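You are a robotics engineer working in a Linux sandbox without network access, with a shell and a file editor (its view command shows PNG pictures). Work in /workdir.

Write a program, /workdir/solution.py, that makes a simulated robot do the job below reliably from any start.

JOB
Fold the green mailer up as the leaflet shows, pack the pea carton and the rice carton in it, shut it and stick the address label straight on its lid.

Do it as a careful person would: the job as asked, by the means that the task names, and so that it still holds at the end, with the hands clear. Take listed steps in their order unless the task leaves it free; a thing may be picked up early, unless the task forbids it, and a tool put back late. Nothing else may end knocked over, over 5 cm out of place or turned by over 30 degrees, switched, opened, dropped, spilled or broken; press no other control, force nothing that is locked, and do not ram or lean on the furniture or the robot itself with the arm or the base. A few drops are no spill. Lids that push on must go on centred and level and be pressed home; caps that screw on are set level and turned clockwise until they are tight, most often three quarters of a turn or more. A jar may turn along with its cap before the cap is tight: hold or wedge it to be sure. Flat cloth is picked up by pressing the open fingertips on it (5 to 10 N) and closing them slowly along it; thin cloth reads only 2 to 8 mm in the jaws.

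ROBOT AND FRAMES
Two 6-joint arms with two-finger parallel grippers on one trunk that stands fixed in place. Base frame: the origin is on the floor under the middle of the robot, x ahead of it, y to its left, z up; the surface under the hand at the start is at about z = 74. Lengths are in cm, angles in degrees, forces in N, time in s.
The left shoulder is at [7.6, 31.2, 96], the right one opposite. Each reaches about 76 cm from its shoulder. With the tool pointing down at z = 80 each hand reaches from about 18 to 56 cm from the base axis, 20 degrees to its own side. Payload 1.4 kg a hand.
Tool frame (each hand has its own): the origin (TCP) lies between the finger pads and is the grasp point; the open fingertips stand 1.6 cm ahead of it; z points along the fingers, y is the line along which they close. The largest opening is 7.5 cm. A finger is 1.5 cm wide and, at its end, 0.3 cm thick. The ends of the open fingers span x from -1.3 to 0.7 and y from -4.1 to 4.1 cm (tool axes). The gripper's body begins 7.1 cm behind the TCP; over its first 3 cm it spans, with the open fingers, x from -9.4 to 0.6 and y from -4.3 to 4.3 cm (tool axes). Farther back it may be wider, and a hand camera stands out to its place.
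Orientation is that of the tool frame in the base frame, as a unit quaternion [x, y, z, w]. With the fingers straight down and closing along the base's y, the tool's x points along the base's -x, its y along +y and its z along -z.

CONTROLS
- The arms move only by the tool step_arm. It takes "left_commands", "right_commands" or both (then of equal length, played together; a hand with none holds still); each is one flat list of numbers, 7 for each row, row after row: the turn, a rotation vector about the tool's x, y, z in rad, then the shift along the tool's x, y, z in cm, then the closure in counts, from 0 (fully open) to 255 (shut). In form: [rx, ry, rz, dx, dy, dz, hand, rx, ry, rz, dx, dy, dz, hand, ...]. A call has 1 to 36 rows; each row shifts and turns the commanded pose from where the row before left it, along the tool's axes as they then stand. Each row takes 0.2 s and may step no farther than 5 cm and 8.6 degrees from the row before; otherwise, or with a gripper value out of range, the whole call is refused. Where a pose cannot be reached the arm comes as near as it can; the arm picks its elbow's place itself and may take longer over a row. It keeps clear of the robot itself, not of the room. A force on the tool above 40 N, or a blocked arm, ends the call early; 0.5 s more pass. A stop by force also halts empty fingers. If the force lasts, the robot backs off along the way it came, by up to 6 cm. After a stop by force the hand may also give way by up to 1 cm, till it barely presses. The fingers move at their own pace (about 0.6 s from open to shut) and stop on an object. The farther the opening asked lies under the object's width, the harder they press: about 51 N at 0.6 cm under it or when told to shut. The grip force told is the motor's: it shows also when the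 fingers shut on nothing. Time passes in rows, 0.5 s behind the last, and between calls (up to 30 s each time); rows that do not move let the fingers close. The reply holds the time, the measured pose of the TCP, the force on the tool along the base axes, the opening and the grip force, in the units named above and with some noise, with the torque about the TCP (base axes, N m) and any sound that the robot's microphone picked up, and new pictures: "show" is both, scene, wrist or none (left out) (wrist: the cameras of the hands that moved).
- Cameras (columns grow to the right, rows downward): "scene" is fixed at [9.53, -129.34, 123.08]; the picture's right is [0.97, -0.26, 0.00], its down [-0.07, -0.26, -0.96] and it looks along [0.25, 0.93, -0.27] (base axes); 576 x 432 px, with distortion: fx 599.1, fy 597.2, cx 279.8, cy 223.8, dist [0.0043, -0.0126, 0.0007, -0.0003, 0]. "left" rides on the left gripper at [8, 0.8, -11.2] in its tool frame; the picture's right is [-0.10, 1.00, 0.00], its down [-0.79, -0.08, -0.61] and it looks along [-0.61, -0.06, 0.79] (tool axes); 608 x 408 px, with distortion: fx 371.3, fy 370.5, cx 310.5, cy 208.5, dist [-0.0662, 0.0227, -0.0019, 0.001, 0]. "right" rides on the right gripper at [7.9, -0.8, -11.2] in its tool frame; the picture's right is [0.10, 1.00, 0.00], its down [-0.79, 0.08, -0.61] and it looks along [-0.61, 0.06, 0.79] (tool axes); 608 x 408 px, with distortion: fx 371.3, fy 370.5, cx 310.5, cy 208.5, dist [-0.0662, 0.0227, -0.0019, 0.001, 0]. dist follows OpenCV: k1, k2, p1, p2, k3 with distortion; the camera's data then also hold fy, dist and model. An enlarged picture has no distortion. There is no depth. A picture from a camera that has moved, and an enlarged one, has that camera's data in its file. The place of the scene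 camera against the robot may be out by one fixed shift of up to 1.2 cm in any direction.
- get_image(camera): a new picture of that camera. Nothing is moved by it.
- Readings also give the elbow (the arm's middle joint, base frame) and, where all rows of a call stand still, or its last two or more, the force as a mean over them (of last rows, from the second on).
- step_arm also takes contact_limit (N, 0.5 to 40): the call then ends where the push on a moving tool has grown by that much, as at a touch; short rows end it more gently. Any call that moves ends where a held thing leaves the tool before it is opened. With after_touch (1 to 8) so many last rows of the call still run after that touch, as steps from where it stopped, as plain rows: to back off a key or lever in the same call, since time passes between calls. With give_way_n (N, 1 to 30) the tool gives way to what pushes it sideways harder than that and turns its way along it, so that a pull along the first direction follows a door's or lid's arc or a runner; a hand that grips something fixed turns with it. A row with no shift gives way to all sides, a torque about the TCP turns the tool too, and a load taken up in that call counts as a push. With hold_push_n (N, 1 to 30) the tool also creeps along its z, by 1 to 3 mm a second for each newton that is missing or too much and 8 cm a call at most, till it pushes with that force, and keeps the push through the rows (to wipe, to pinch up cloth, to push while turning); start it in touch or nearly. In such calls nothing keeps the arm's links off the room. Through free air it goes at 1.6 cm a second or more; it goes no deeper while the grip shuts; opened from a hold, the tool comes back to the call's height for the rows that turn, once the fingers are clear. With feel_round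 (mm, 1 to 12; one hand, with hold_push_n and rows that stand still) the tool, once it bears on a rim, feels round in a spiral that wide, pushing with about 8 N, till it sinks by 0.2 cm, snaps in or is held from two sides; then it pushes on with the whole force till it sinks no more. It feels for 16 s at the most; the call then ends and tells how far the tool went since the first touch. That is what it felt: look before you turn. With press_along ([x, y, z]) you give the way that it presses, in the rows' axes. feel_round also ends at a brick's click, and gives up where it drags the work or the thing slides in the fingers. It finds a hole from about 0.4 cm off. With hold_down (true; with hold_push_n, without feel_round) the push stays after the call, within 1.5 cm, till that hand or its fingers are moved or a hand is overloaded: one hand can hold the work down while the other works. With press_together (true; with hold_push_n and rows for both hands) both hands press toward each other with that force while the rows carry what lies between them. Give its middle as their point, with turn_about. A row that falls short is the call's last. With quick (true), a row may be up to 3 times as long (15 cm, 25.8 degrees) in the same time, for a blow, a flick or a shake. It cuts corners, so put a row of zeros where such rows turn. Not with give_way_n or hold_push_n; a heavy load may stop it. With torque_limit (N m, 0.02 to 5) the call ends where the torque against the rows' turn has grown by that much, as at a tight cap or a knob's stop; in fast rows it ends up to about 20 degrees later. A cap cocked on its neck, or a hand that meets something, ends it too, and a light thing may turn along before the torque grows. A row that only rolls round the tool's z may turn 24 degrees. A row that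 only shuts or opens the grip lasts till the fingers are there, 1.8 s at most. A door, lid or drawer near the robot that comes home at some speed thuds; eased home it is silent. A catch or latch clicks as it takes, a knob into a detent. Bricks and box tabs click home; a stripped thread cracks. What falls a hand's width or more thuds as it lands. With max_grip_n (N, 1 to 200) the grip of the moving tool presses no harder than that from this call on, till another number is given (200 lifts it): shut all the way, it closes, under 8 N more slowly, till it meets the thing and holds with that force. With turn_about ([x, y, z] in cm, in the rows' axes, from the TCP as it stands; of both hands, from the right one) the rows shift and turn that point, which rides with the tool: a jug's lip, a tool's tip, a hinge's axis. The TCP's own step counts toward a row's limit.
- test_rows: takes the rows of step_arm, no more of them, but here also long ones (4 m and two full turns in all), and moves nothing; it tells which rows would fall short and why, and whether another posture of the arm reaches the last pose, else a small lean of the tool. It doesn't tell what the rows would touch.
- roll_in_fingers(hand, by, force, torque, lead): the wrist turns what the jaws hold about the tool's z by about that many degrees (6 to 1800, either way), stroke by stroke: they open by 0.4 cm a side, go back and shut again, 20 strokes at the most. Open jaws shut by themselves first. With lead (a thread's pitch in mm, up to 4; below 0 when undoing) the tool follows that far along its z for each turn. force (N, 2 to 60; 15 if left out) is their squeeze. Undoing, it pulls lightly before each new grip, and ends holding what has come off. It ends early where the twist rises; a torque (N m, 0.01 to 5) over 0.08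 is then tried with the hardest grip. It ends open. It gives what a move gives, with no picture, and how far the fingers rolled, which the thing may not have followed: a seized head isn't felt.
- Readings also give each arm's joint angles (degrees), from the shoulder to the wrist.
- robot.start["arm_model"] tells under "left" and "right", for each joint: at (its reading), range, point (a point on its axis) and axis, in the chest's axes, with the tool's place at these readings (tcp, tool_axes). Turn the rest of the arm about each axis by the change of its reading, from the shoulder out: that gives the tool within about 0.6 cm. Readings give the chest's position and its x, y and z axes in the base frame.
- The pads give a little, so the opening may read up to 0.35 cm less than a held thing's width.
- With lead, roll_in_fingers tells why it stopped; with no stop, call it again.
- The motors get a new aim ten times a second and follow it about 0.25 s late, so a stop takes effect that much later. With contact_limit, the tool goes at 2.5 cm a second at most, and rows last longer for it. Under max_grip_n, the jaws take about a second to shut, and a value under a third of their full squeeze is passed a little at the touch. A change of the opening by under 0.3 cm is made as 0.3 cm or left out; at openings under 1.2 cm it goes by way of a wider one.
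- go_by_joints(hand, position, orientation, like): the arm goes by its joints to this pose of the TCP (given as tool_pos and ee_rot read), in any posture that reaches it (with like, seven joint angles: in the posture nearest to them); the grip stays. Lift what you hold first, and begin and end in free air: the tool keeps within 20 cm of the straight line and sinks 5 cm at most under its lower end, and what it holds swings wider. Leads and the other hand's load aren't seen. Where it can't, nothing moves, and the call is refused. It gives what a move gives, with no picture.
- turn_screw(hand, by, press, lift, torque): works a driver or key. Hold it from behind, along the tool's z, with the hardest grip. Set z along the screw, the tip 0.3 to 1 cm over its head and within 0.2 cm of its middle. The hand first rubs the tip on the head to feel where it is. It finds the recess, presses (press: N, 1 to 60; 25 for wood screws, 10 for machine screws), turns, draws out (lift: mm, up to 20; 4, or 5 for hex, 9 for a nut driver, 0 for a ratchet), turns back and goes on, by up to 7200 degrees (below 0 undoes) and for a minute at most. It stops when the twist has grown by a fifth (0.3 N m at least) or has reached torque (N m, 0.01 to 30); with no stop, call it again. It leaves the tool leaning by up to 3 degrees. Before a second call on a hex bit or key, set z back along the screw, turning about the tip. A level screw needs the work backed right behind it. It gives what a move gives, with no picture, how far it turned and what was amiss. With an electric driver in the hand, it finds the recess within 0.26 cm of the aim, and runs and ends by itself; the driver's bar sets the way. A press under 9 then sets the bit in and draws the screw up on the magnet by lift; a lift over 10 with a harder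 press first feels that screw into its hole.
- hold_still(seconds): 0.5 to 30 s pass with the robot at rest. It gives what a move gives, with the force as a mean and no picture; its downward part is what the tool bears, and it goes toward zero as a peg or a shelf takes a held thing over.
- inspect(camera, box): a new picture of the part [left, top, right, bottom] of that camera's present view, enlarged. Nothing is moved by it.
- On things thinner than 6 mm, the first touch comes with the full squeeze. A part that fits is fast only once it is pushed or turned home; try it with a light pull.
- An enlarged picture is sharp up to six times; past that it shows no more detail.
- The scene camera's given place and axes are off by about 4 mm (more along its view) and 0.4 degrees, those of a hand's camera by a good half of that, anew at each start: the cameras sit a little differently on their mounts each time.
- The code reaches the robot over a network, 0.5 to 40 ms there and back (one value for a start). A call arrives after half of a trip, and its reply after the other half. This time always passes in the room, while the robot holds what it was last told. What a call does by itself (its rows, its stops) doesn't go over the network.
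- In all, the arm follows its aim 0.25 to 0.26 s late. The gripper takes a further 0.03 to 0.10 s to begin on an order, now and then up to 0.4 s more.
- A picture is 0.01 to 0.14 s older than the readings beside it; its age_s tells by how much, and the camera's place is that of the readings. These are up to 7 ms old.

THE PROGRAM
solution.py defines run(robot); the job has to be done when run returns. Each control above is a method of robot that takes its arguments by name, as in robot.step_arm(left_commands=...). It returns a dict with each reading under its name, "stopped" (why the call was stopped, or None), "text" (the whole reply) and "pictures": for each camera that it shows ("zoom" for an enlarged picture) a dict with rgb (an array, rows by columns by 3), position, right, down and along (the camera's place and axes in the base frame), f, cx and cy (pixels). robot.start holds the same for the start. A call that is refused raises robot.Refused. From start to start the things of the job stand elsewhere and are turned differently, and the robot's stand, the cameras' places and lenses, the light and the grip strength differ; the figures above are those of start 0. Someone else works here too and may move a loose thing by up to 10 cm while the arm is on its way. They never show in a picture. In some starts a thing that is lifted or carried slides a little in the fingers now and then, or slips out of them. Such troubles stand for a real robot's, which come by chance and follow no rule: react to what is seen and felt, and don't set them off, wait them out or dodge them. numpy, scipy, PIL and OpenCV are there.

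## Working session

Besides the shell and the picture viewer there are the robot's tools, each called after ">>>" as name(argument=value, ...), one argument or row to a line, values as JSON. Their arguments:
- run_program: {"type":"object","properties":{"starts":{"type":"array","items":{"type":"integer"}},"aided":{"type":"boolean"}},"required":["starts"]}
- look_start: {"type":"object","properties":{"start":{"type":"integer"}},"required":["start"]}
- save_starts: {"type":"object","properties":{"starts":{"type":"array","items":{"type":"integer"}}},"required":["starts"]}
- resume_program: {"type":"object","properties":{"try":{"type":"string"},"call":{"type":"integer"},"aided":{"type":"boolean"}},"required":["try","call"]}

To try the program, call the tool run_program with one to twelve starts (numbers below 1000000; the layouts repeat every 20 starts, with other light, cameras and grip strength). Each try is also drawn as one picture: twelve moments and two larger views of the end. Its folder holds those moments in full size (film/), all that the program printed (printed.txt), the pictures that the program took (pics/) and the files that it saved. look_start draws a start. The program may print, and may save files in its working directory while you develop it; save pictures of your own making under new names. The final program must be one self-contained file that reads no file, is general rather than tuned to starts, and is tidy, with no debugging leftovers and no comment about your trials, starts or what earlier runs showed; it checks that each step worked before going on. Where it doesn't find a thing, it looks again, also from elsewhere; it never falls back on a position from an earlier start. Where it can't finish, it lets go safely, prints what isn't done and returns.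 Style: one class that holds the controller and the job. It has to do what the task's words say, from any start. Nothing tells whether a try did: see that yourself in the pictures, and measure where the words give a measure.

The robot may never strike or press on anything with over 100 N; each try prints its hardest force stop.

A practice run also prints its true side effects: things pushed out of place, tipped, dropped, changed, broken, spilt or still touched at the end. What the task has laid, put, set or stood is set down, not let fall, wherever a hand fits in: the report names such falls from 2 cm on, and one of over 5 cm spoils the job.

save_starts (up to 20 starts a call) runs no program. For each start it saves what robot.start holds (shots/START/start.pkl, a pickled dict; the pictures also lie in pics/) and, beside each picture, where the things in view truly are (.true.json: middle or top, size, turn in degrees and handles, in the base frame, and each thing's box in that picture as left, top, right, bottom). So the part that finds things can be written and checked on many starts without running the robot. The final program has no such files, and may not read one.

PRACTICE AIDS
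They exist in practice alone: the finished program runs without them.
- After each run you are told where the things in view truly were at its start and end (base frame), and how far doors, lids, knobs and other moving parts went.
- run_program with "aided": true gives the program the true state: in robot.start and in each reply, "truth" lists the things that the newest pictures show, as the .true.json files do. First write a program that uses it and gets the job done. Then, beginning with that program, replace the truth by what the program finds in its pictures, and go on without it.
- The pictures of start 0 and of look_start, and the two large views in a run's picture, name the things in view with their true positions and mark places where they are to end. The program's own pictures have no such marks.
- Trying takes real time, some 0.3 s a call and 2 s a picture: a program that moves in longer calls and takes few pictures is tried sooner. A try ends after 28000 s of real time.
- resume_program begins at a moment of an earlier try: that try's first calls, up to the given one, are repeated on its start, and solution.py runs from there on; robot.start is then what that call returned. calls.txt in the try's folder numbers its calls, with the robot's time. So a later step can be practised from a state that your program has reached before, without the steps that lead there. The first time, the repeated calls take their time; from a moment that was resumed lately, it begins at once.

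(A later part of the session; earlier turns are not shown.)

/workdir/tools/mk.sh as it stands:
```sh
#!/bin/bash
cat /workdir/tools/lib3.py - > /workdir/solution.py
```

```bash
cd /workdir && ls && cat tools/b.sh && cat tools/lib3.py
```

```text
pics
runs
shots
solution.py
start0
tools
#!/bin/bash
cd /workdir; (cat tools/s[0-9].py; echo "def run(robot):"; echo "    c=C(robot); $1") | tools/mk.sh; shift; python3 tools/dry.py ${@:-39.5,-3,0}
import json, pickle, time, re
import numpy as np, cv2
from scipy.spatial.transform import Rotation as Rot
np.set_printoptions(precision=1, suppress=True, linewidth=160)
DOWN=np.diag([-1.,1,-1]); MIR=np.diag([1.,-1,1])
def rz(a): return Rot.from_euler('z',a,degrees=True).as_matrix()
def ry(a): return Rot.from_euler('y',a,degrees=True).as_matrix()
def rx(a): return Rot.from_euler('x',a,degrees=True).as_matrix()
def sind(a): return np.sin(np.radians(a))
def cosd(a): return np.cos(np.radians(a))
def rot(axis,a):
    x,y,z=axis; c,s=np.cos(a),np.sin(a); C=1-c
    return np.array([[c+x*x*C,x*y*C-z*s,x*z*C+y*s],[y*x*C+z*s,c+y*y*C,y*z*C-x*s],[z*x*C-y*s,z*y*C+x*s,c+z*z*C]])
def logm(R):
    w=0.5*np.array([R[2,1]-R[1,2],R[0,2]-R[2,0],R[1,0]-R[0,1]]); s=np.linalg.norm(w); c=(np.trace(R)-1)/2
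    if s<1e-7: return w if c>0 else Rot.from_matrix(R).as_rotvec()
    return w*np.arctan2(s,c)/s
class Arm:
    def __init__(s,start,h):
        m=start['arm_model'][h]; k=[0,1,3,4,5,6]; s.k=k
        c=np.array(start['chest position'])
        s.q0=np.radians(np.array(m['at'])[k]); s.rng=np.radians(np.array(m['range'])[k])
        s.pt=np.array(m['point'])[k]+c; s.ax=np.array(m['axis'])[k]; s.ax/=np.linalg.norm(s.ax,axis=1)[:,None]
        s.tcp=np.array(m['tcp'])+c; s.R0=Rot.from_matrix(np.array(m['tool_axes']).T).as_matrix()
    def fk(s,q):
        R=np.eye(3); t=np.zeros(3); P=np.zeros((6,3)); A=np.zeros((6,3))
        for i in range(6):
            P[i]=R@s.pt[i]+t; A[i]=R@s.ax[i]
            Ri=rot(s.ax[i],q[i]-s.q0[i]); t=t+R@(s.pt[i]-Ri@s.pt[i]); R=R@Ri
        return R@s.tcp+t,R@s.R0,P,A
    def ik(s,p,R,q,it=40,lead=0):
        lo=s.rng[:,0]+np.radians([3,3,15,2.5,3,3])-lead; hi=s.rng[:,1]-np.radians([3,3,3,2.5,3,3])-lead; q=np.clip(q,lo,hi)
        for _ in range(it):
            p1,R1,P,A=s.fk(q); e=np.r_[p-p1,6*logm(R@R1.T)]; J=np.vstack([np.cross(A,p1-P).T,6*A.T])
            for k in range(2):
                dq=np.linalg.solve(J.T@J+(0.2+12*min(np.linalg.norm(e),1))*np.eye(6),J.T@e); out=((q<=lo)&(dq<0))|((q>=hi)&(dq>0))
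                if not out.any(): break
                J[:,out]=0
            q=np.clip(q+dq*min(1,0.3/max(np.abs(dq).max(),1e-9)),lo,hi)
            if np.abs(dq).max()<2e-3: break
        return q,np.linalg.norm(e[:3]),np.degrees(np.linalg.norm(e[3:])/6)
KQ=np.array([70,75,80,11,11,10.]); FRIC=np.radians([0.21,0.6,0.5,0.32,0.38,0.32]); SAG=np.radians([0,0.05,-0.22,0,0,0])
def H(fwd=0,inw=0,yaw=0): return ry(-fwd)@rx(inw)@rz(yaw)@DOWN
def P(q,R,w=0.,f=0,n=1,z=1.6,x=0.,F=(0,0,0),**S):
    """right-hand terms; f=+-1: point is on the pad of the finger at tool +-y"""
    return (np.array(q,float),R,w,np.array([x,f*w/2,z]),n,np.array(F,float),S)
HANDS=('left','right')
class C:
    def __init__(s,robot):
        s.robot=robot; s.r=robot.start if 'left_tool_pos' in robot.start else robot.hold_still(seconds=0.5)
        s.cmd={h:s.pose(h) for h in HANDS}
        s.arm={h:Arm(robot.start,h) for h in HANDS}; s.q={h:np.radians(np.array(s.r[h+'_joint angles'])[s.arm[h].k]) for h in HANDS}
        s.fr={h:np.zeros(6) for h in HANDS}; s.last=dict(s.q); s.T={}; s.upd(robot.start)
        s.most=np.zeros(2); s.t={}; s.lead={}; s.bias={}; [s.rest(h) for h in HANDS]; r=robot.get_image(camera='scene'); s.upd(r); s.scene=r['pictures']['scene']; s.snaps=[]; s.frame(); s.n=1; s.sync()
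    def upd(s,r):
        for t in r.get('truth',[]) or []: s.T[t['name']]=t
    def pose(s,h): return np.array(s.r[h+'_tool_pos'],float), Rot.from_quat(s.r[h+'_ee_rot']).as_matrix()
    def shape(s,**a):
        if type(s.robot).__name__=='Dry': s.robot.ang.update(a)
    def frame(s):
        m=s.T['green mailer']; s.phi=m['yaw']+90; s.o=np.array([m['centre'][0],m['centre'][1],74.]); s.M=rz(s.phi)
    def look(s):
        if type(s.robot).__name__!='Dry': s.upd(s.robot.get_image(camera='scene')); s.n+=1
        s.frame()
    def W(s,u,v,z): return s.o+s.M@np.array([u,v,z],float)
    def world(s,h,wp):
        q,R,w,off,n,F,S=wp
        if h=='left': q=MIR@q; R=MIR@R@MIR; off=MIR@off; F=MIR@F
        R=s.M@R
        return dict(p=s.W(*q)-R@off,R=R,w=w,off=off,F=s.M@F,n=n,S=S)
    def command(s,h,t):
        a=s.arm[h]; j,ep,er=a.ik(t['p']+s.bias[h],t['R'],s.q[h],30,s.lead[h]); s.q[h]=j; p0,R0,Pj,Aj=a.fk(j)
        s.short[h]=np.maximum(s.short[h],(ep,er))
        if type(s.robot).__name__=='Dry': s.robot.want[h]=j
        dq=np.cross(Aj,p0+R0@t['off']-Pj)@t['F']/100/KQ
        s.fr[h]=np.clip(s.fr[h]+(j+dq-s.last[h])/0.007,-1,1); s.last[h]=j+dq; s.lead[h]=dq+s.fr[h]*FRIC+SAG
        p1,R1=a.fk(j+s.lead[h])[:2]; s.gap[h]=np.maximum(s.gap[h],(np.linalg.norm(p1-p0),np.degrees(np.linalg.norm(logm(R1@R0.T)))))
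        return p1,R1
    def sync(s):
        if type(s.robot).__name__=='Dry': return
        for h in HANDS:
            p,R=s.pose(h); p=p+V(0,0,0.5); s.r=s.robot.go_by_joints(hand=h,position=list(p),orientation=list(Rot.from_matrix(R).as_quat()),like=list(s.r[h+'_joint angles'])); s.n+=1; s.cmd[h]=(p,R); s.rest(h)
    def wait(s,t): s.r=s.robot.hold_still(seconds=t); s.n+=1
    def use(s,h): s.A=h; s.B=HANDS[h=='left']
    def rest(s,h):
        p,R=s.pose(h); s.q[h]=np.radians(np.array(s.r[h+'_joint angles'])[s.arm[h].k]); s.last[h]=s.q[h]; s.lead[h]=np.zeros(6); s.bias[h]=np.zeros(3)
        s.t[h]=dict(p=p,R=R,w=s.t[h]['w'] if h in s.t else s.r[h+'_width'],off=s.t[h]['off'] if h in s.t else V(0,0,1.6),F=np.zeros(3),n=1)
    def go(s,A=(),B=(),left=(),right=(),step=3,turn=7,show='none',soft=False,**kw):
        if A or B: left,right=(A,B) if s.A=='left' else (B,A)
        ways={h:[s.world(h,w) for w in v] for h,v in (('left',left),('right',right)) if v}
        rs={h:[] for h in ways}; track={h:[] for h in ways}; s.short={h:np.zeros(2) for h in ways}; s.gap={h:np.zeros(2) for h in ways}
        for i in range(max(len(v) for v in ways.values())):
            n=1; seg={}
            for h,v in ways.items():
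                a,b=s.t[h],v[min(i,len(v)-1)]; rv=Rot.from_matrix(a['R'].T@b['R']).as_rotvec(); seg[h]=(a,b,rv); s.t[h]=b
                n=int(max(n,b['n'] if i<len(v) else 1,np.ceil(np.linalg.norm(b['p']-a['p'])/step),np.ceil(np.degrees(np.linalg.norm(rv))/turn),np.ceil(np.linalg.norm(b['F']-a['F'])/5)))
            for f in np.arange(1,n+1)/n:
                d={}
                for h,(a,b,rv) in seg.items():
                    t={k:a[k]+f*(b[k]-a[k]) for k in ('p','w','off','F')}; t['R']=a['R']@Rot.from_rotvec(rv*f).as_matrix()
                    p1,R1=s.command(h,t); p,R=s.cmd[h]; d[h]=(p1-p,Rot.from_matrix(R.T@R1).as_rotvec(),int(round(255*(1-np.clip(t['w'],0,7.5)/7.5))))
                if type(s.robot).__name__=='Dry': s.robot.check(s,seg,f)
                k=int(max(max(np.linalg.norm(x[0])/4.8,np.linalg.norm(x[1])/0.145) for x in d.values()))+1
                for h,(dp,rv,g) in d.items():
                    for _ in range(k):
                        p,R=s.cmd[h]; rs[h].append([*rv/k,*R.T@dp/k,g]); s.cmd[h]=(p+dp/k,R@Rot.from_rotvec(rv/k).as_matrix()); track[h].append(s.cmd[h])
        for h,(ep,er) in s.short.items():
            if ep>0.5 or er>2.5: print(f'   short {h} {ep:.1f}cm {er:.0f}deg')
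        n=max(len(v) for v in rs.values())
        for i in range(0,n,36):
            a={h+'_commands':[float(x) for r in v[i:i+36] for x in r] for h,v in rs.items()}
            s.r=s.robot.step_arm(show=show if i+36>=n else 'none',**a,**kw); s.upd(s.r); s.n+=1
            bad=[l for l in s.r['text'].split('\n') if any(k in l for k in ('reach','short','sound','heard','click','left the','thud'))]
            if bad: print('   !!',[b[:200] for b in bad])
            if s.r['stopped']:
                print('STOP',s.r['stopped'][:70],s.gap)
                for h in HANDS: s.cmd[h]=s.pose(h); s.rest(h)
                if not soft: s.snap('stop'); raise SystemError('stopped')
                return False
            m=re.search(r'out of reach.*?row (\d+)',s.r['text'])
            if m:
                for h in ways: s.cmd[h]=track[h][i+int(m.group(1))-1]; s.rest(h)
                return False
        for h in ways: s.most=np.maximum(s.most,s.gap[h])
        return True
    def where(s,h):
        p,R=s.pose(h); q=s.M.T@(p+R@s.t[h]['off']-s.o)
        return MIR@q if h=='left' else q
    def tilt(s,h):
        z=s.M.T@s.pose(h)[1][:,2]; z=MIR@z if h=='left' else z
        return np.round(np.degrees([np.arctan2(z[0],-z[2]),np.arcsin(z[1])])).astype(int)
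    def force(s,h):
        q=s.M.T@np.array(s.r[h+'_wrist_force']); return MIR@q if h=='left' else q
    def say(s,tag,*hs):
        if type(s.robot).__name__=='Dry': return
        hs=[getattr(s,h) if len(h)==1 else h for h in hs]
        print(tag,*[f"{h[0].upper()}{s.where(h)} F{np.round(s.force(h)).astype(int)} w{s.r[h+'_width']:.2f} t{s.tilt(h)}" for h in hs])
    def zoom(s,Pt,size):
        c=s.scene
        d=np.array(Pt)-c['position']; z=d@c['along']
        u=c['f']*(d@c['right'])/z+c['cx']; v=c['f']*(d@c['down'])/z+c['cy']; w=c['f']*size/z/2
        u=np.clip(u,w,576-w); v=np.clip(v,.75*w,432-.75*w)
        r=s.robot.inspect(camera='scene',box=[int(max(0,u-w)),int(max(0,v-.75*w)),int(min(576,u+w)),int(min(432,v+.75*w))]); s.upd(r); s.n+=1
        return r['pictures']['zoom']['rgb']
    def ang(s,n): return s.T.get('green mailer '+n,{}).get('now',0)
    def angles(s):
        return ' '.join(''.join(w[0] for w in n[13:].split())+'='+str(round(t['now'])) for n,t in sorted(s.T.items()) if 'now' in t and abs(t['now'])>2.5)
    def snap(s,tag,cam='scene',q=(0,0,5),size=48,box=None):
        if type(s.robot).__name__=='Dry': return print('--',tag,end=' ')
        if cam=='scene': im=s.zoom(s.W(*q),size)
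        elif box: r=s.robot.inspect(camera=cam,box=list(box)); s.upd(r); im=r['pictures']['zoom']['rgb']; s.n+=1
        else: r=s.robot.get_image(camera=cam); s.upd(r); im=r['pictures'][cam]['rgb']; s.n+=1
        m=s.T['green mailer']
        print(f'[{s.n}]',tag,s.angles(),'|',*m['centre'][:2],m['yaw']+90,m['tilt'] or '')
        im=cv2.resize(im,(448,320),interpolation=cv2.INTER_AREA); im=(255*(im/255.)**0.75).astype('u1'); cv2.putText(im,tag,(5,20),0,0.7,(255,255,0),2)
        s.snaps.append(im); s.sheet()
    def sheet(s,name='sheet.png'):
        ims=list(s.snaps)[-12:]; cols=3 if len(ims)<=9 else 4
        while len(ims)%cols: ims.append(ims[0]*0)
        cv2.imwrite(name,np.vstack([np.hstack(ims[i:i+cols]) for i in range(0,len(ims),cols)])[...,::-1])
def V(*a): return np.array(a,float)
def reach(h,p,least=0):
    """tilt (fwd,inw) that the hand needs at world point p"""
    d=V(p[0]-6,(p[1] if h=='right' else -p[1])+30); r=np.linalg.norm(d)
    return d/r*np.clip((r-47)*2.2,least,45)
```

```bash
cd /workdir && for f in tools/s0.py tools/s1.py tools/s2.py tools/s3.py tools/s4.py; do echo "#### $f"; cat $f; done; tail -5 solution.py
```

```text
#### tools/s0.py
LAY=[(42,-0.3),(41.4,-4.9),(48.4,-8.8),(42.6,-6.7),(38.8,-15.7),(43.8,0.2),(38,4.1),(35.3,-3.7),(37.6,8.3),(36.7,-9.1),(40.4,-1.9),(47,-12.1),(47.8,-8),(43.7,-0.7),(36.1,15.2),(37.7,-6.8),(42.4,-5.4),(38.5,-10.5),(36.2,0.7),(38.3,8.2)]
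XE=[24.5,22,34,28,24,25,25,19.5,19,20,24,28,33,25,20.5,24,29,25,23,23]
def target(c):
    k=np.argmin(np.linalg.norm(np.array(LAY)-c.o[:2],axis=1)); T=c.T; r2=lambda a:rz(a)[:2,:2]
    a,b=[np.array(T[n+' carton']['centre'][:2]) for n in ('pea','rice')]; d=a-b; box=V((16,8.5),(16,-8.5),(-16,-8.5),(-16,8.5))
    G=(a+b)/2+box@r2(np.degrees(np.arctan2(d[1],d[0]))).T; l=T['address label']; y=l['yaw']+90
    L=l['centre'][:2]+r2(y)@[8.6,0]+box@r2(y).T
    c.xe=XE[k]
    return max(38.5,XE[k]+(14.7 if XE[k]<29 else 9)),np.clip(0,L[:,1].max()+24,G[:,1].min()-24)
def drag(c,x,y,N=13):
    o,phi=c.o-V(0,0,74),c.phi; c.o=V(0,0,74); c.M=np.eye(3)
    sg={'left':1,'right':-1}; mir=lambda h,p:MIR@p if h=='left' else p
    spot={h:V(np.clip(-phi/6,-3.5,3.5)*-sg[h],18.3*sg[h],0.3) for h in HANDS}
    src={h:o+rz(phi)@spot[h] for h in HANDS}; dst={h:V(x,y,0)+rz(-0.11*phi)@spot[h] for h in HANDS}
    R={h:H(*(reach(h,src[h])+reach(h,dst[h]))/2+V(3-np.clip(3*(29-src[h][0]),0,18),4),90) for h in HANDS}
    wp=lambda h,p,**k:P(mir(h,p),R[h],**k)
    both=lambda f:c.go(**{h:f(h) for h in HANDS})
    both(lambda h:[wp(h,src[h]+V(0,0,14)),wp(h,src[h]+V(0,0,2))])
    both(lambda h:[wp(h,src[h],n=3),wp(h,src[h],n=4,F=(0,0,-N))])
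    tip=lambda h:mir(h,c.where(h))*V(1,1,0)+V(0,0,0.3)
    aim={h:dst[h]+tip(h)-src[h] for h in HANDS}; k={h:0.5 for h in HANDS}
    for i in range(45):
        p={h:tip(h) for h in HANDS}; mid=sum(p.values())/2; d=p['left']-p['right']; g=aim['left']-aim['right']
        turn=np.degrees(np.arctan2(np.cross(d,g)[2],d@g)); shift=sum(aim.values())/2-mid
        way={h:shift+np.radians(turn)*np.cross(V(0,0,1),p[h]-mid) for h in HANDS}; L={h:np.linalg.norm(way[h]) for h in HANDS}; far=max(L.values())
        if far<0.9: break
        lead={h:way[h]*min(1,2/far) for h in HANDS}
        if not both(lambda h:[wp(h,p[h]+lead[h],n=3,F=mir(h,k[h]*N*way[h]/max(L[h],0.5*far)+V(0,0,-N)))]): break
        for h in HANDS:
            got=(tip(h)-p[h])@way[h]/L[h]; k[h]=np.clip(k[h]+0.06*(0.6*np.linalg.norm(lead[h])-got+0.2),0.3,0.9)
    p={h:tip(h) for h in HANDS}
    both(lambda h:[wp(h,p[h],n=3,F=(0,0,-N)),wp(h,p[h],n=2),wp(h,p[h]+V(0,0,4),n=2),wp(h,p[h]+V(0,0,12))])
    c.sync(); c.look(); print('goal',round(x,1),round(y,1),'got',c.o,c.phi,'steps',i)
def place(c):
    g=target(c)
    for i in range(3):
        if np.linalg.norm(c.o[:2]-g)>1.5 or abs(c.phi)>3.5: drag(c,*g)
        if type(c.robot).__name__=='Dry': c.robot.truth[0].update(centre=[*g,74],yaw=-90); c.upd(c.robot.reply()); c.frame(); break
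    c.snap('dragged')
#### tools/s1.py
def stage1(c,top=154,hold=20,up=76):
    c.use('right' if c.o[1]>1 else 'left')
    RR=lambda t,i=0:H(t,i,90); v=-4.5; hq=V(10.3,-4.5,0.3)
    RL=H(2+2*max(0,c.o[0]-41),32,70)
    arc=lambda a,r=17.6:V(6.15-r*cosd(a),v,r*sind(a))
    frc=lambda a,N,T:N*V(cosd(a),0.2,-sind(a))+T*V(sind(a),0,cosd(a))
    c.go(B=[P(hq+(0,-8,12),RL),P(hq+(0,0,2),RL)],A=[P((-13,v-6,12),RR(3),7,1),P((-13,v,2.5),RR(3),7,1)])
    c.go(B=[P(hq,RL,n=3),P(hq,RL,F=(0,0,-18),n=6)]); z=-0.8
    if c.o[0]-c.xe>11.5:
      z=0.9
      for t,i,N in ((2,0,6),(2,-4,6),(3,4,7),(0,0,8),(5,-2,5),(0,-7,7)):
        R=RR(t,i); e=arc(0)
        c.go(A=[P((-13,v,1.2),R,7,1),P((-12.6,v,0),R,7,1,n=3,F=(0,0,-3)),P(e,R,7,1,n=4,F=(N+2,0.2*N,-3)),P(e,R,7,1,n=2,F=(N,0.2*N,-1))])
        a=c.where(c.A); c.say('edge','A','B'); ok=a[0]<-10.2; b=a
        if ok: c.go(A=[P(arc(k),RR(t-0.55*k,i),7,1,n=4,F=frc(k,N,2),base=k,bw=k) for k in (4,9,14)]); b=c.where(c.A); ok=b[0]-a[0]<1.6
        if ok: c.go(A=[P(arc(k),RR(t-0.5*k,i),7,1,n=3,F=frc(k,N,2),base=k,bw=k) for k in (21,27,33)]); b=c.where(c.A); ok=b[0]-a[0]<4.2
        print('lift',t,i,N,b-a,ok)
        if ok: break
        c.go(A=[P(b+V(0,0,1),R,7,1),P((-13,v,3),R,7,1)]); c.look()
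      
      c.go(A=[P(arc(22),RR(-7,i),7,1,n=2,F=frc(20,3,0),base=20,bw=20),P(arc(13),RR(0,i),7,1,n=2,base=10,bw=10),P(arc(12,19.5),RR(10,i),7,1,n=2)]); c.look(); c.frame()
    v=-6.5; T=lambda a:RR(np.interp(a,(10,35,up),(25,34,82-up)),45); d=lambda a,k:k*V(cosd(a+8),0,-sind(a+8))-V(0.1,0,0.1)
    c.go(A=[P((-12.5,v-1,7),RR(15,30),6,1),P((-12.5,v,z),T(0),6,1),P((-10.2,v,z),T(0),6,1,n=3)]+[P(arc(a)+d(a,k),T(a),6,1,n=2,F=frc(a,0,2),base=a-3,bw=a-3) for a,k in ((15,1.8),(25,2.2),(36,2.6),(48,2.7),(62,2.7))]); c.say('under','A')
    g=lambda a,n=2:P(arc(a)+d(a,2.7),T(a),0,1,n=n,F=frc(a,0,2),base=a-3,bw=a-3)
    c.go(A=[g(62,5),g(62),g(up,4)]); c.say('pinch','A'); c.wait(8)
    wall=lambda a,t,f,w=0,r=2.7,n=2,b=0,**S:P(arc(a,12.3)+V(-r*cosd(t),0,0.15+r*sind(t))+b*RR(90-t,45)[:,2],RR(90-t,45),w,0,n=n,F=(0,0,-f),base=a,fw=t-a,**S)
    c.go(A=[wall(60,72,0,bw=60),wall(48,60,0,bw=48)])
    c.go(B=[P(hq+(0,0,0),RL,n=3),P(hq+(1,-2,5),RL),P(hq+(-2,-20,16),RL)])
    c.go(A=[wall(38,60,3,bw=42),wall(28,65,4),wall(17,70,4),wall(7,75,4),wall(0,80,5),wall(0,90,5)]); 
    c.go(A=[wall(0,t,4) for t in (100,112)]+[wall(0,100,3),wall(0,80,1),wall(0,75,1,w=4,n=4),wall(0,75,0,w=4,b=-8)]); c.snap('front'); c.frame()
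def squash(c,h,g,top,R,v,dz,other=lambda t:()):
    """hand h presses wall g (-1 front, 1 back) down to top"""
    at=lambda t,r=4.1:V(g*(6.15+r*cosd(t)+0.3*sind(t)),v,0.15+r*sind(t)-0.25*cosd(t)+dz)
    t=138; f=5
    for i in range(12):
        c.go(**{h:[P(at(t),R,n=3,F=f*V(-g*0.3,0,-0.95))]},**dict(other(min(t,top)))); m=c.where(h)
        du,z=6.15-g*m[0],m[2]-dz-0.15; got=180-np.degrees(np.arctan2(z,du)-np.arcsin(0.36/np.hypot(z,du))); print(round(got),end=' ')
        if got>top-1: break
        t=min(t+5,top); f+=np.clip((t-got)*0.2,0.7,2)
    return t,f
def front(c,top=151,hold=10):
    hq=V(2,-6.5,0.3); RH=H(10,32,80); v=-5; R=lambda t:H(np.interp(t,(60,140),(25,15)),25,90)
    c.go(A=[P((-2.2,v-3,11),R(150))],B=[P(hq+(0,-6,14),RH)]); press(c,hq,RH,16,9)
    c.go(A=[P((-2.2,v,1.5),R(150)),P((-2.2,v,0.3),R(150),n=3),P((-2.2,v,0.3),R(150),n=5,F=(0,0,-9))]); dz=c.where(c.A)[2]-0.3
    at=lambda t,r=4.2:V(-6.15-r*cosd(t)-0.4*sind(t),v,0.15+r*sind(t)-0.2*cosd(t)+dz*np.clip((t-90)/40,0,1))
    push=lambda t,f,r=4.2,n=2:P(at(t,r),R(t),n=n,F=f*V(sind(t),0,cosd(t)),fw=max(t,60))
    c.go(A=[P((-3,v,8),R(120)),push(60,0,9),push(35,0,7),push(40,0)]+[push(t,np.interp(t,(55,140),(0,6))) for t in (60,80,100,115,130)])
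    squash(c,c.A,-1,top,R(150),v,dz)
    c.say('fold','A'); c.snap('fold'); c.wait(hold)
    c.go(A=[push(t,f) for t,f in ((140,4),(120,2),(100,0.5),(80,0))]+[push(80,0,10)]); c.go(B=lift(c,hq,RH)); c.snap('front'); c.frame()
#### tools/s2.py
def press(c,q,R,N,up=12):
    """B presses at q"""
    c.go(B=[P(V(*q)+(0,0,up),R),P(V(*q)+(0,0,2),R)]); c.go(B=[P(q,R,n=3),P(q,R,F=(0,0,-N),n=5)])
def lift(c,q,R,up=12): return [P(q,R,n=3),P(V(*q)+(0,0,3),R),P(V(*q)+(0,0,up),R)]
def stage2(c,top=151,hold=10):
    c.use('left'); r=12.5; dv=0
    def wing(t,w=0,fn=0,fr=0,d=(0,0),n=2,om=None,**S):
        om=np.interp(t,(40,60,85,110,148),(42,25,3,0,-12)) if om is None else om
        rh=V(cosd(t),0,sind(t)); nh=V(-sind(t),0,cosd(t)); Q=Rot.from_rotvec(-np.radians(om)*rh).as_matrix()
        return P(V(6.15,-9.3+d[0]+dv,0.15)+r*rh+Q@V(0,-1.3,0)+d[1]*nh,Q@H(t-90,70,90),w,n=n,F=fn*nh-fr*rh,**(S or dict(bw=t,llw=om,rlw=om)))
    hq=V(-0.5,-4,0.3); RH=H(14,28,80); t0=38
    c.go(A=[wing(t0,7.5,d=(-9,9),bw=36),wing(t0,7.5,d=(-6,-0.8),bw=36)],B=[P(hq+(0,-4,14),RH)]); 
    RP=H(5,28,90); c.go(B=[P((2.4,-5,9),RP),P((2.4,-5,1.5),RP),P((2.4,-5,0.3),RP,n=3),P((2.4,-5,0.3),RP,n=5,F=(0,0,-9))]); dz=c.where(c.B)[2]-0.3
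    c.go(B=[P((2.4,-5,0.3),RP,n=2),P((2.4,-5,2),RP)]); press(c,hq,RH,15,3)
    c.go(A=[wing(t0,7.5,d=(0,-0.8),n=4,bw=36)]); 
    c.go(A=[wing(t0+3,0,n=5),wing(t0+3,0,n=3)])
    c.go(A=[wing(t,0,np.interp(t,(42,65),(0,2.3)),2,n=3) for t in (50,60,70,80,88)]+[wing(88,0,2.3,7)]); 
    m=c.where(c.A); r=m[2]-0.15; dv=m[1]+10.6; c.go(A=[wing(88,0,2.3,8)])
    c.go(B=lift(c,hq,RH,6)+[P(hq+(-3,-16,13),RH),P(hq+(-3,-24,18),RH)]); 
    fr=lambda t:np.interp(t,(90,120,147),(8,7,4))
    c.go(A=[wing(t,0,2.5,fr(t)) for t in (100,110,120)]); 
    c.go(A=[wing(t,0,2.7,fr(t),n=3) for t in (128,135,142)])
    c.go(B=[P((2.5,-14,15),RP),P((2.5,-5,8),RP),P((2.8,-5,4.2),RP)])
    squash(c,c.B,1,top,RP,-5,dz,lambda t:{c.A:[wing(max(t,142),0,2,3,n=3)]}); c.say('top','A','B'); c.snap('top')
    c.wait(hold)
    c.go(B=[P((2.8,-5,3.5),RP,n=3),P((2.5,-5,8),RP),P((2.5,-16,15),RP),P((-2,-26,18),RP)],A=[wing(142,0,2.7,4,n=3)])
    c.go(A=[wing(t,0,f,3,n=4) for t,f in ((135,1.8),(120,1.2),(105,0.6),(92,0))]+[wing(92,6,n=4),wing(92,6,d=(-8,0))]); c.snap('back'); c.frame()
#### tools/s3.py
def ears(c,h,top=150,hold=8):
    c.use(h); hq=V(-0.5,-5,0.3); RH=H(14,30,80); k=h[0]
    c.go(A=[P((-6,-20,13),H(0,10,-40))],B=[P(hq+(0,-4,14),RH)]); press(c,hq,RH,13,9)
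    def front(e,z=1.8,f=1.2,r=0,d=0.9,a=None):
        r=r or np.interp(e,(0,120),(3.2,4.3))
        return P((-6.4+r*sind(e)-d*cosd(e),-10-r*cosd(e)-d*sind(e),z),H(np.interp(e,(0,60,140),(13,22,12)),np.interp(e,(40,120),(15,40)),np.interp(e,(30,140),(-50,62))),n=2,F=f*V(cosd(e),sind(e),0),**{k+'fe':a or max(e,0)})
    c.go(A=[P((-11.3,-13,8),front(0)[1]),P((-11.3,-12.6,1.8),front(0)[1])])
    c.go(A=[front(e) for e in np.linspace(0,top,8)]); c.say('fe','A'); c.snap('fe'); c.wait(hold)
    R=front(top)[1]; c.go(A=[P(front(e,z)[0],R,n=2,**{k+'fe':85}) for e,z in ((120,1.8),(95,2.5),(75,4),(60,9))])
    def back(e,z=1.8,f=1.2,r=0,d=0.9,a=None):
        r=r or np.interp(e,(0,120),(3.2,4.3))
        return P((6.4-r*sind(e)+d*cosd(e),-10-r*cosd(e)-d*sind(e),z),H(np.interp(e,(-15,60),(12,42)),np.interp(e,(15,90),(52,24)),np.interp(e,(0,80,150),(30,20,40))),n=2,F=f*V(-cosd(e),sind(e),0),**{k+'be':a or max(e,0)})
    c.go(A=[P((-5,-22,9),H(15,42,30)),P((7,-24,6),back(-20)[1]),P((11.3,-19,2),back(-20)[1]),P((11,-12.6,1.8),back(-20)[1])]); 
    c.go(A=[back(e) for e in np.linspace(0,top,8)]); c.say('be','A'); c.snap('be'); c.wait(hold)
    c.go(A=[back(105,f=0),back(85,5,0,a=75),back(85,10,0,5,4,a=75)]); c.go(B=lift(c,hq,RH)); c.snap('ears'); c.frame()
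#### tools/s4.py
def side(c,h,skip=False):
    c.use(h); hq=V(-0.5,-3.5,0.3); RH=H(14,26,80); k=h[0]; u=-0.3
    dirn=lambda a:V(0,-cosd(a),sind(a)); nrm=lambda a:V(0,sind(a),cosd(a))
    at=lambda a,t,r:V(u,-10.3,0.15)+5.5*dirn(a)+r*dirn(a+t)
    G=lambda f,i:rx(i)@H(f)
    S=lambda a,t=0:{k+'ow':a,k+'wt':t*0.7,k+'iw':t*0.3,**({k+'fe':90,k+'be':90} if a>70 else {})}
    c.go(A=[P((u,-23,15),H(8,2),5,-1)],B=[P(hq+(0,-4,14),RH)]); press(c,hq,RH,16,9)
    for i,fw,N in ((4,10,7),(1,6,8),(8,14,7),(-2,10,9)):
        if skip: break
        R=lambda t:G(fw+(28-fw)*min(t/70,1),i-0.14*t); e=V(u,-21.5,0)
        up=lambda t,n:P(at(5*min(t/20,1),t,5.7)-V(0,0,0.15),R(t),5,-1,n=n,F=-N*dirn(t)+3*nrm(t),**S(0,t))
        c.go(A=[P((u,-22.9,1.5),R(0),5,-1),P((u,-22.6,0),R(0),5,-1,n=3,F=(0,0,-3)),P(e,R(0),5,-1,n=4,F=(0,N+1,-3)),P(e,R(0),5,-1,n=2,F=(0,N,-1))])
        
        c.go(A=[up(t,3) for t in (8,18,30)]); 
        c.go(A=[up(t,2) for t in (45,60,75,82)]); c.say('88','A'); c.snap('up')
        pin=lambda a,t,w=0,r=2.9,f=0,n=2,d=0,F=(0,0,0):P(at(a,t,r)+d*nrm(a+t),G(28,90-a-t),w,f,n=n,F=F,**S(a,t))
        c.go(A=[P(at(0,70,5.9),R(70),5,-1,n=2,F=-2*dirn(70)),P(at(0,45,7.2),G(22,5),5,-1,n=2,**S(0,45)),P(at(0,20,6.5),G(25,25),5,-1,**S(0,45)),P(at(0,20,3.4),G(28,30),5,-1,n=3,**S(0,55))]);
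        c.go(A=[pin(0,58,0,f=-1,n=5),pin(0,60,n=3)]); c.say('pinch','A')
        if c.r[h+'_width']>0.1: break
        c.go(A=[pin(0,60,5,8)]); c.look()
    else: return False
    if not skip:
      c.go(A=[pin(a,t,F=2*nrm(a)) for a,t in ((12,58),(25,52),(45,42),(65,30),(86,15))]); c.say('raised','A'); c.snap('raised'); c.wait(3)
      c.go(A=[pin(70,15),pin(58,20,4,n=4),pin(58,20,4,8)]); c.snap('rest')
    def two(a,i,w,r=4.2,f=3,n=2,t=90,out=0,dn=0):
        return P(V(u,-10.3-out,0)+r*dirn(a)-0.3*nrm(a),G(30,i),w,-1,n=n,F=f*nrm(a)-(0,0,dn),**S(max(a,45),t))
    c.go(A=[two(80,35,4.3,11,0,t=45,out=7),two(45,50,4.3,f=0,t=45,out=5.5),two(40,50,4.3,f=1,out=1.5,t=70)]); c.snap('in')
    c.go(A=[two(48,50,4.3),two(60,46,4.4,4),two(75,38,4.5,4),two(87,26,4.5,4)]); c.say('90','A'); c.snap('90')
    c.go(A=[two(85,12,4.4,3.9,2,3,t=100,dn=2),two(83,0,4.1,3.6,1.5,3,t=115,dn=3)]); c.say('115','A'); c.snap('115')
    c.go(A=[two(83,0,3.3,2.9,2,3,t=140,dn=3),two(83,0,2.3,2.2,3,3,t=160,dn=3)]); c.say('160','A'); c.snap('160')
    fin=lambda w,z=1.8,n=4,f=0:P((u,-9.9,z),H(30,0),w,0,n=n,F=(0,f,0),**S(90,180))
    c.go(A=[fin(1.6,f=2),fin(0,f=2),fin(0,f=2)]); c.say('shut','A'); c.snap('shut')
    c.go(A=[fin(3),fin(3,9)]); c.go(B=lift(c,hq,RH)); c.snap('open'); c.look(); return True
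    fin=lambda w,z=1.8,n=4,f=0:P((u,-9.9,z),H(30,0),w,0,n=n,F=(0,f,0),**S(90,180))
    c.go(A=[fin(1.6,f=2),fin(0,f=2),fin(0,f=2)]); c.say('shut','A'); c.snap('shut')
    c.go(A=[fin(3),fin(3,9)]); c.go(B=lift(c,hq,RH)); c.snap('open'); c.look(); return True
def run(robot):
    c=C(robot); c.use('left'); c.shape(bw=36,fw=55); front(c); c.shape(fw=90); stage2(c); c.shape(bw=90,lw=0,llw=0,rlw=0); ears(c,'left'); ears(c,'right'); print(c.most)
```

>>> resume_program(
  try="048_start0",
  call=32,
  aided=true,
)

```text
start 0: the program ran to its end; ended at 244 s after 71 calls; force stops 0; side effects: none; picture: runs/049_start0/film.png
truly, at the start (base frame, cm): green mailer middle [42.0, -0.3, 74.1], turned -75.0 degrees; pea carton middle [38.1, 30.7, 76.3], turned -78.0 degrees; green mailer inside top [42.4, -0.2, 74.3], turned -75.0 degrees; rice carton middle [49.0, 32.3, 76.3], turned -85.0 degrees; address label middle [36.8, -44.4, 82.4], turned -67.0 degrees; green mailer right front ear middle [36.9, -14.8, 74.1], turned to -0.0 degrees (shut 90.0, open 0.0); green mailer front wall middle [33.5, -2.6, 74.1], turned to 0.0 degrees (shut 90.0, open 0.0); green mailer right outer wall middle [45.4, -12.8, 74.1], turned to 0.0 degrees (shut 90.0, open 0.0); green mailer right wall top middle [46.2, -15.7, 74.1], turned to 0.0 degrees (shut 90.0, open 0.0); green mailer right inner wall middle [46.9, -18.5, 74.1], turned to 0.0 degrees (shut 90.0, open 0.0); green mailer left front ear middle [30.3, 9.7, 74.1], turned to -0.0 degrees (shut 90.0, open 0.0); green mailer right back ear middle [53.7, -10.3, 74.1], turned to 0.0 degrees (shut 90.0, open 0.0); green mailer back wall middle [50.5, 2.0, 74.1], turned to -0.0 degrees (shut 90.0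, open 0.0); green mailer left outer wall middle [38.6, 12.3, 74.1], turned to 0.0 degrees (shut 90.0, open 0.0); parcel goods board middle [43.6, 31.5, 75.9], turned -81.0 degrees; green mailer left wall top middle [37.8, 15.2, 74.1], turned to 0.0 degrees (shut 90.0, open 0.0)
truly, at the end (base frame, cm): green mailer middle [41.6, -2.3, 74.1], turned -93.0 degrees; pea carton middle [38.1, 30.7, 76.3], turned -78.0 degrees; green mailer inside top [42.0, -2.3, 74.3], turned -93.0 degrees; rice carton middle [47.7, 27.9, 76.3], turned -84.0 degrees; address label middle [36.8, -44.3, 82.4], turned -67.0 degrees; green mailer right lid wing middle [49.1, -13.9, 85.5], turned to 0.4 degrees (shut 90.0, open 0.0); green mailer left lid wing middle [48.8, 7.7, 85.7], turned to 52.2 degrees (shut 90.0, open 0.0); green mailer right back ear middle [44.9, -12.6, 77.1], turned to 87.5 degrees (shut 90.0, open 0.0); green mailer right front ear middle [37.2, -12.1, 77.1], turned to 89.3 degrees (shut 90.0, open 0.0); green mailer lid middle [49.7, -2.8, 85.3], turned to -0.2 degrees (shut 90.0, open 0.0); green mailer left front ear middle [38.2, 8.7, 77.0], turned to 73.2 degrees (shut 90.0, open 0.0); green mailer right wall top middle [40.7, -18.3, 74.2], turned to -0.2 degrees (shut 90.0, open 0.0); green mailer right outer wall middle [40.8, -15.3, 74.2], turned to 0.1 degrees (shut 90.0, open 0.0); green mailer left back ear middle [46.1, 7.7, 77.1], turned to 84.6 degrees (shut 90.0, open 0.0); green mailer right inner wall middle [40.5, -21.2, 74.2], turned to 0.2 degrees (shut 90.0, open 0.0); green mailer front wall middle [35.0, -2.0, 76.7], turned to 81.2 degrees (shut 90.0, open 0.0)
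truly, parts that move: green mailer right front ear turns from 90 (shut) to 0 (open) degrees: -0 at the start, -27.9 to 150.8 on the way, 89.3 at the end; green mailer front wall turns from 90 (shut) to 0 (open) degrees: 0 at the start, 0 to 146.6 on the way, 81.2 at the end; green mailer right outer wall turns from 90 (shut) to 0 (open) degrees: 0 at the start, 0 to 1 on the way, 0.1 at the end; green mailer right wall top turns from 90 (shut) to 0 (open) degrees: 0 at the start, -0.2 to 0 on the way, -0.2 at the end; green mailer right inner wall turns from 90 (shut) to 0 (open) degrees: 0 at the start, 0 to 0.2 on the way, 0.2 at the end; green mailer left front ear turns from 90 (shut) to 0 (open) degrees: -0 at the start, -27.9 to 146.9 on the way, 73.2 at the end; green mailer right back ear turns from 90 (shut) to 0 (open) degrees: 0 at the start, -54.6 to 147.6 on the way, 87.5 at the end; green mailer back wall turns from 90 (shut) to 0 (open) degrees: -0 at the start, -0 to 155 on the way, 80.2 at the end
138 141 145 149 150 fold L[-2.5 -5.1  2.5] F[-5 -1 13] w0.00 t[15 25]
[14] fold bw=36 fw=146 lfe=-26 rfe=-26 | 40.6 -2.2 -2.0 
[18] front bw=36 fw=87 lfe=-13 rfe=-13 | 40.7 -2.1 -2.0 
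141 144 147 149 150 top L[ -3.6 -11.1   6. ] F[2 1 3] w0.22 t[32 66] R[ 1.8 -5.2  2.5] F[-2 -4 16] w0.00 t[ 4 28]
[37] top bw=148 fw=87 lbe=-28 lfe=-13 llw=-12 l=3 rbe=-28 rfe=-13 | 40.7 -2.0 -2.0 
[41] back bw=143 fw=87 lbe=-27 lfe=-13 llw=3 rbe=-28 rfe=-13 | 41.2 -2.2 -2.0 
fe L[-4.  -6.7  1.7] F[ 4  0 -2] w0.00 t[11 40]
[47] fe bw=92 fw=83 lbe=-27 lfe=146 llw=3 rbe=-27 rfe=-13 | 41.2 -2.2 -2.0 
be L[ 4.  -6.5  2.1] F[-2 -2  3] w0.00 t[43 24]
[52] be bw=82 fw=83 lbe=143 lfe=87 llw=52 rbe=-27 rfe=-13 | 41.5 -2.4 -3.0 
[56] ears bw=82 fw=82 lbe=85 lfe=73 llw=52 rbe=-27 rfe=-13 | 41.5 -2.3 -3.0 
fe R[-3.8 -6.8  1.5] F[ 3 -1 -2] w0.00 t[11 40]
[62] fe bw=82 fw=82 lbe=85 lfe=73 llw=52 rbe=-27 rfe=150 | 41.5 -2.3 -3.0 
be R[ 4.1 -6.2  2.2] F[-2 -1  1] w0.00 t[44 24]
[67] be bw=80 fw=81 lbe=85 lfe=73 llw=52 rbe=147 rfe=89 | 41.5 -2.3 -3.0 
[71] ears bw=80 fw=81 lbe=85 lfe=73 llw=52 rbe=88 rfe=89 | 41.6 -2.3 -3.0 
[ 9.1 16. ]
```

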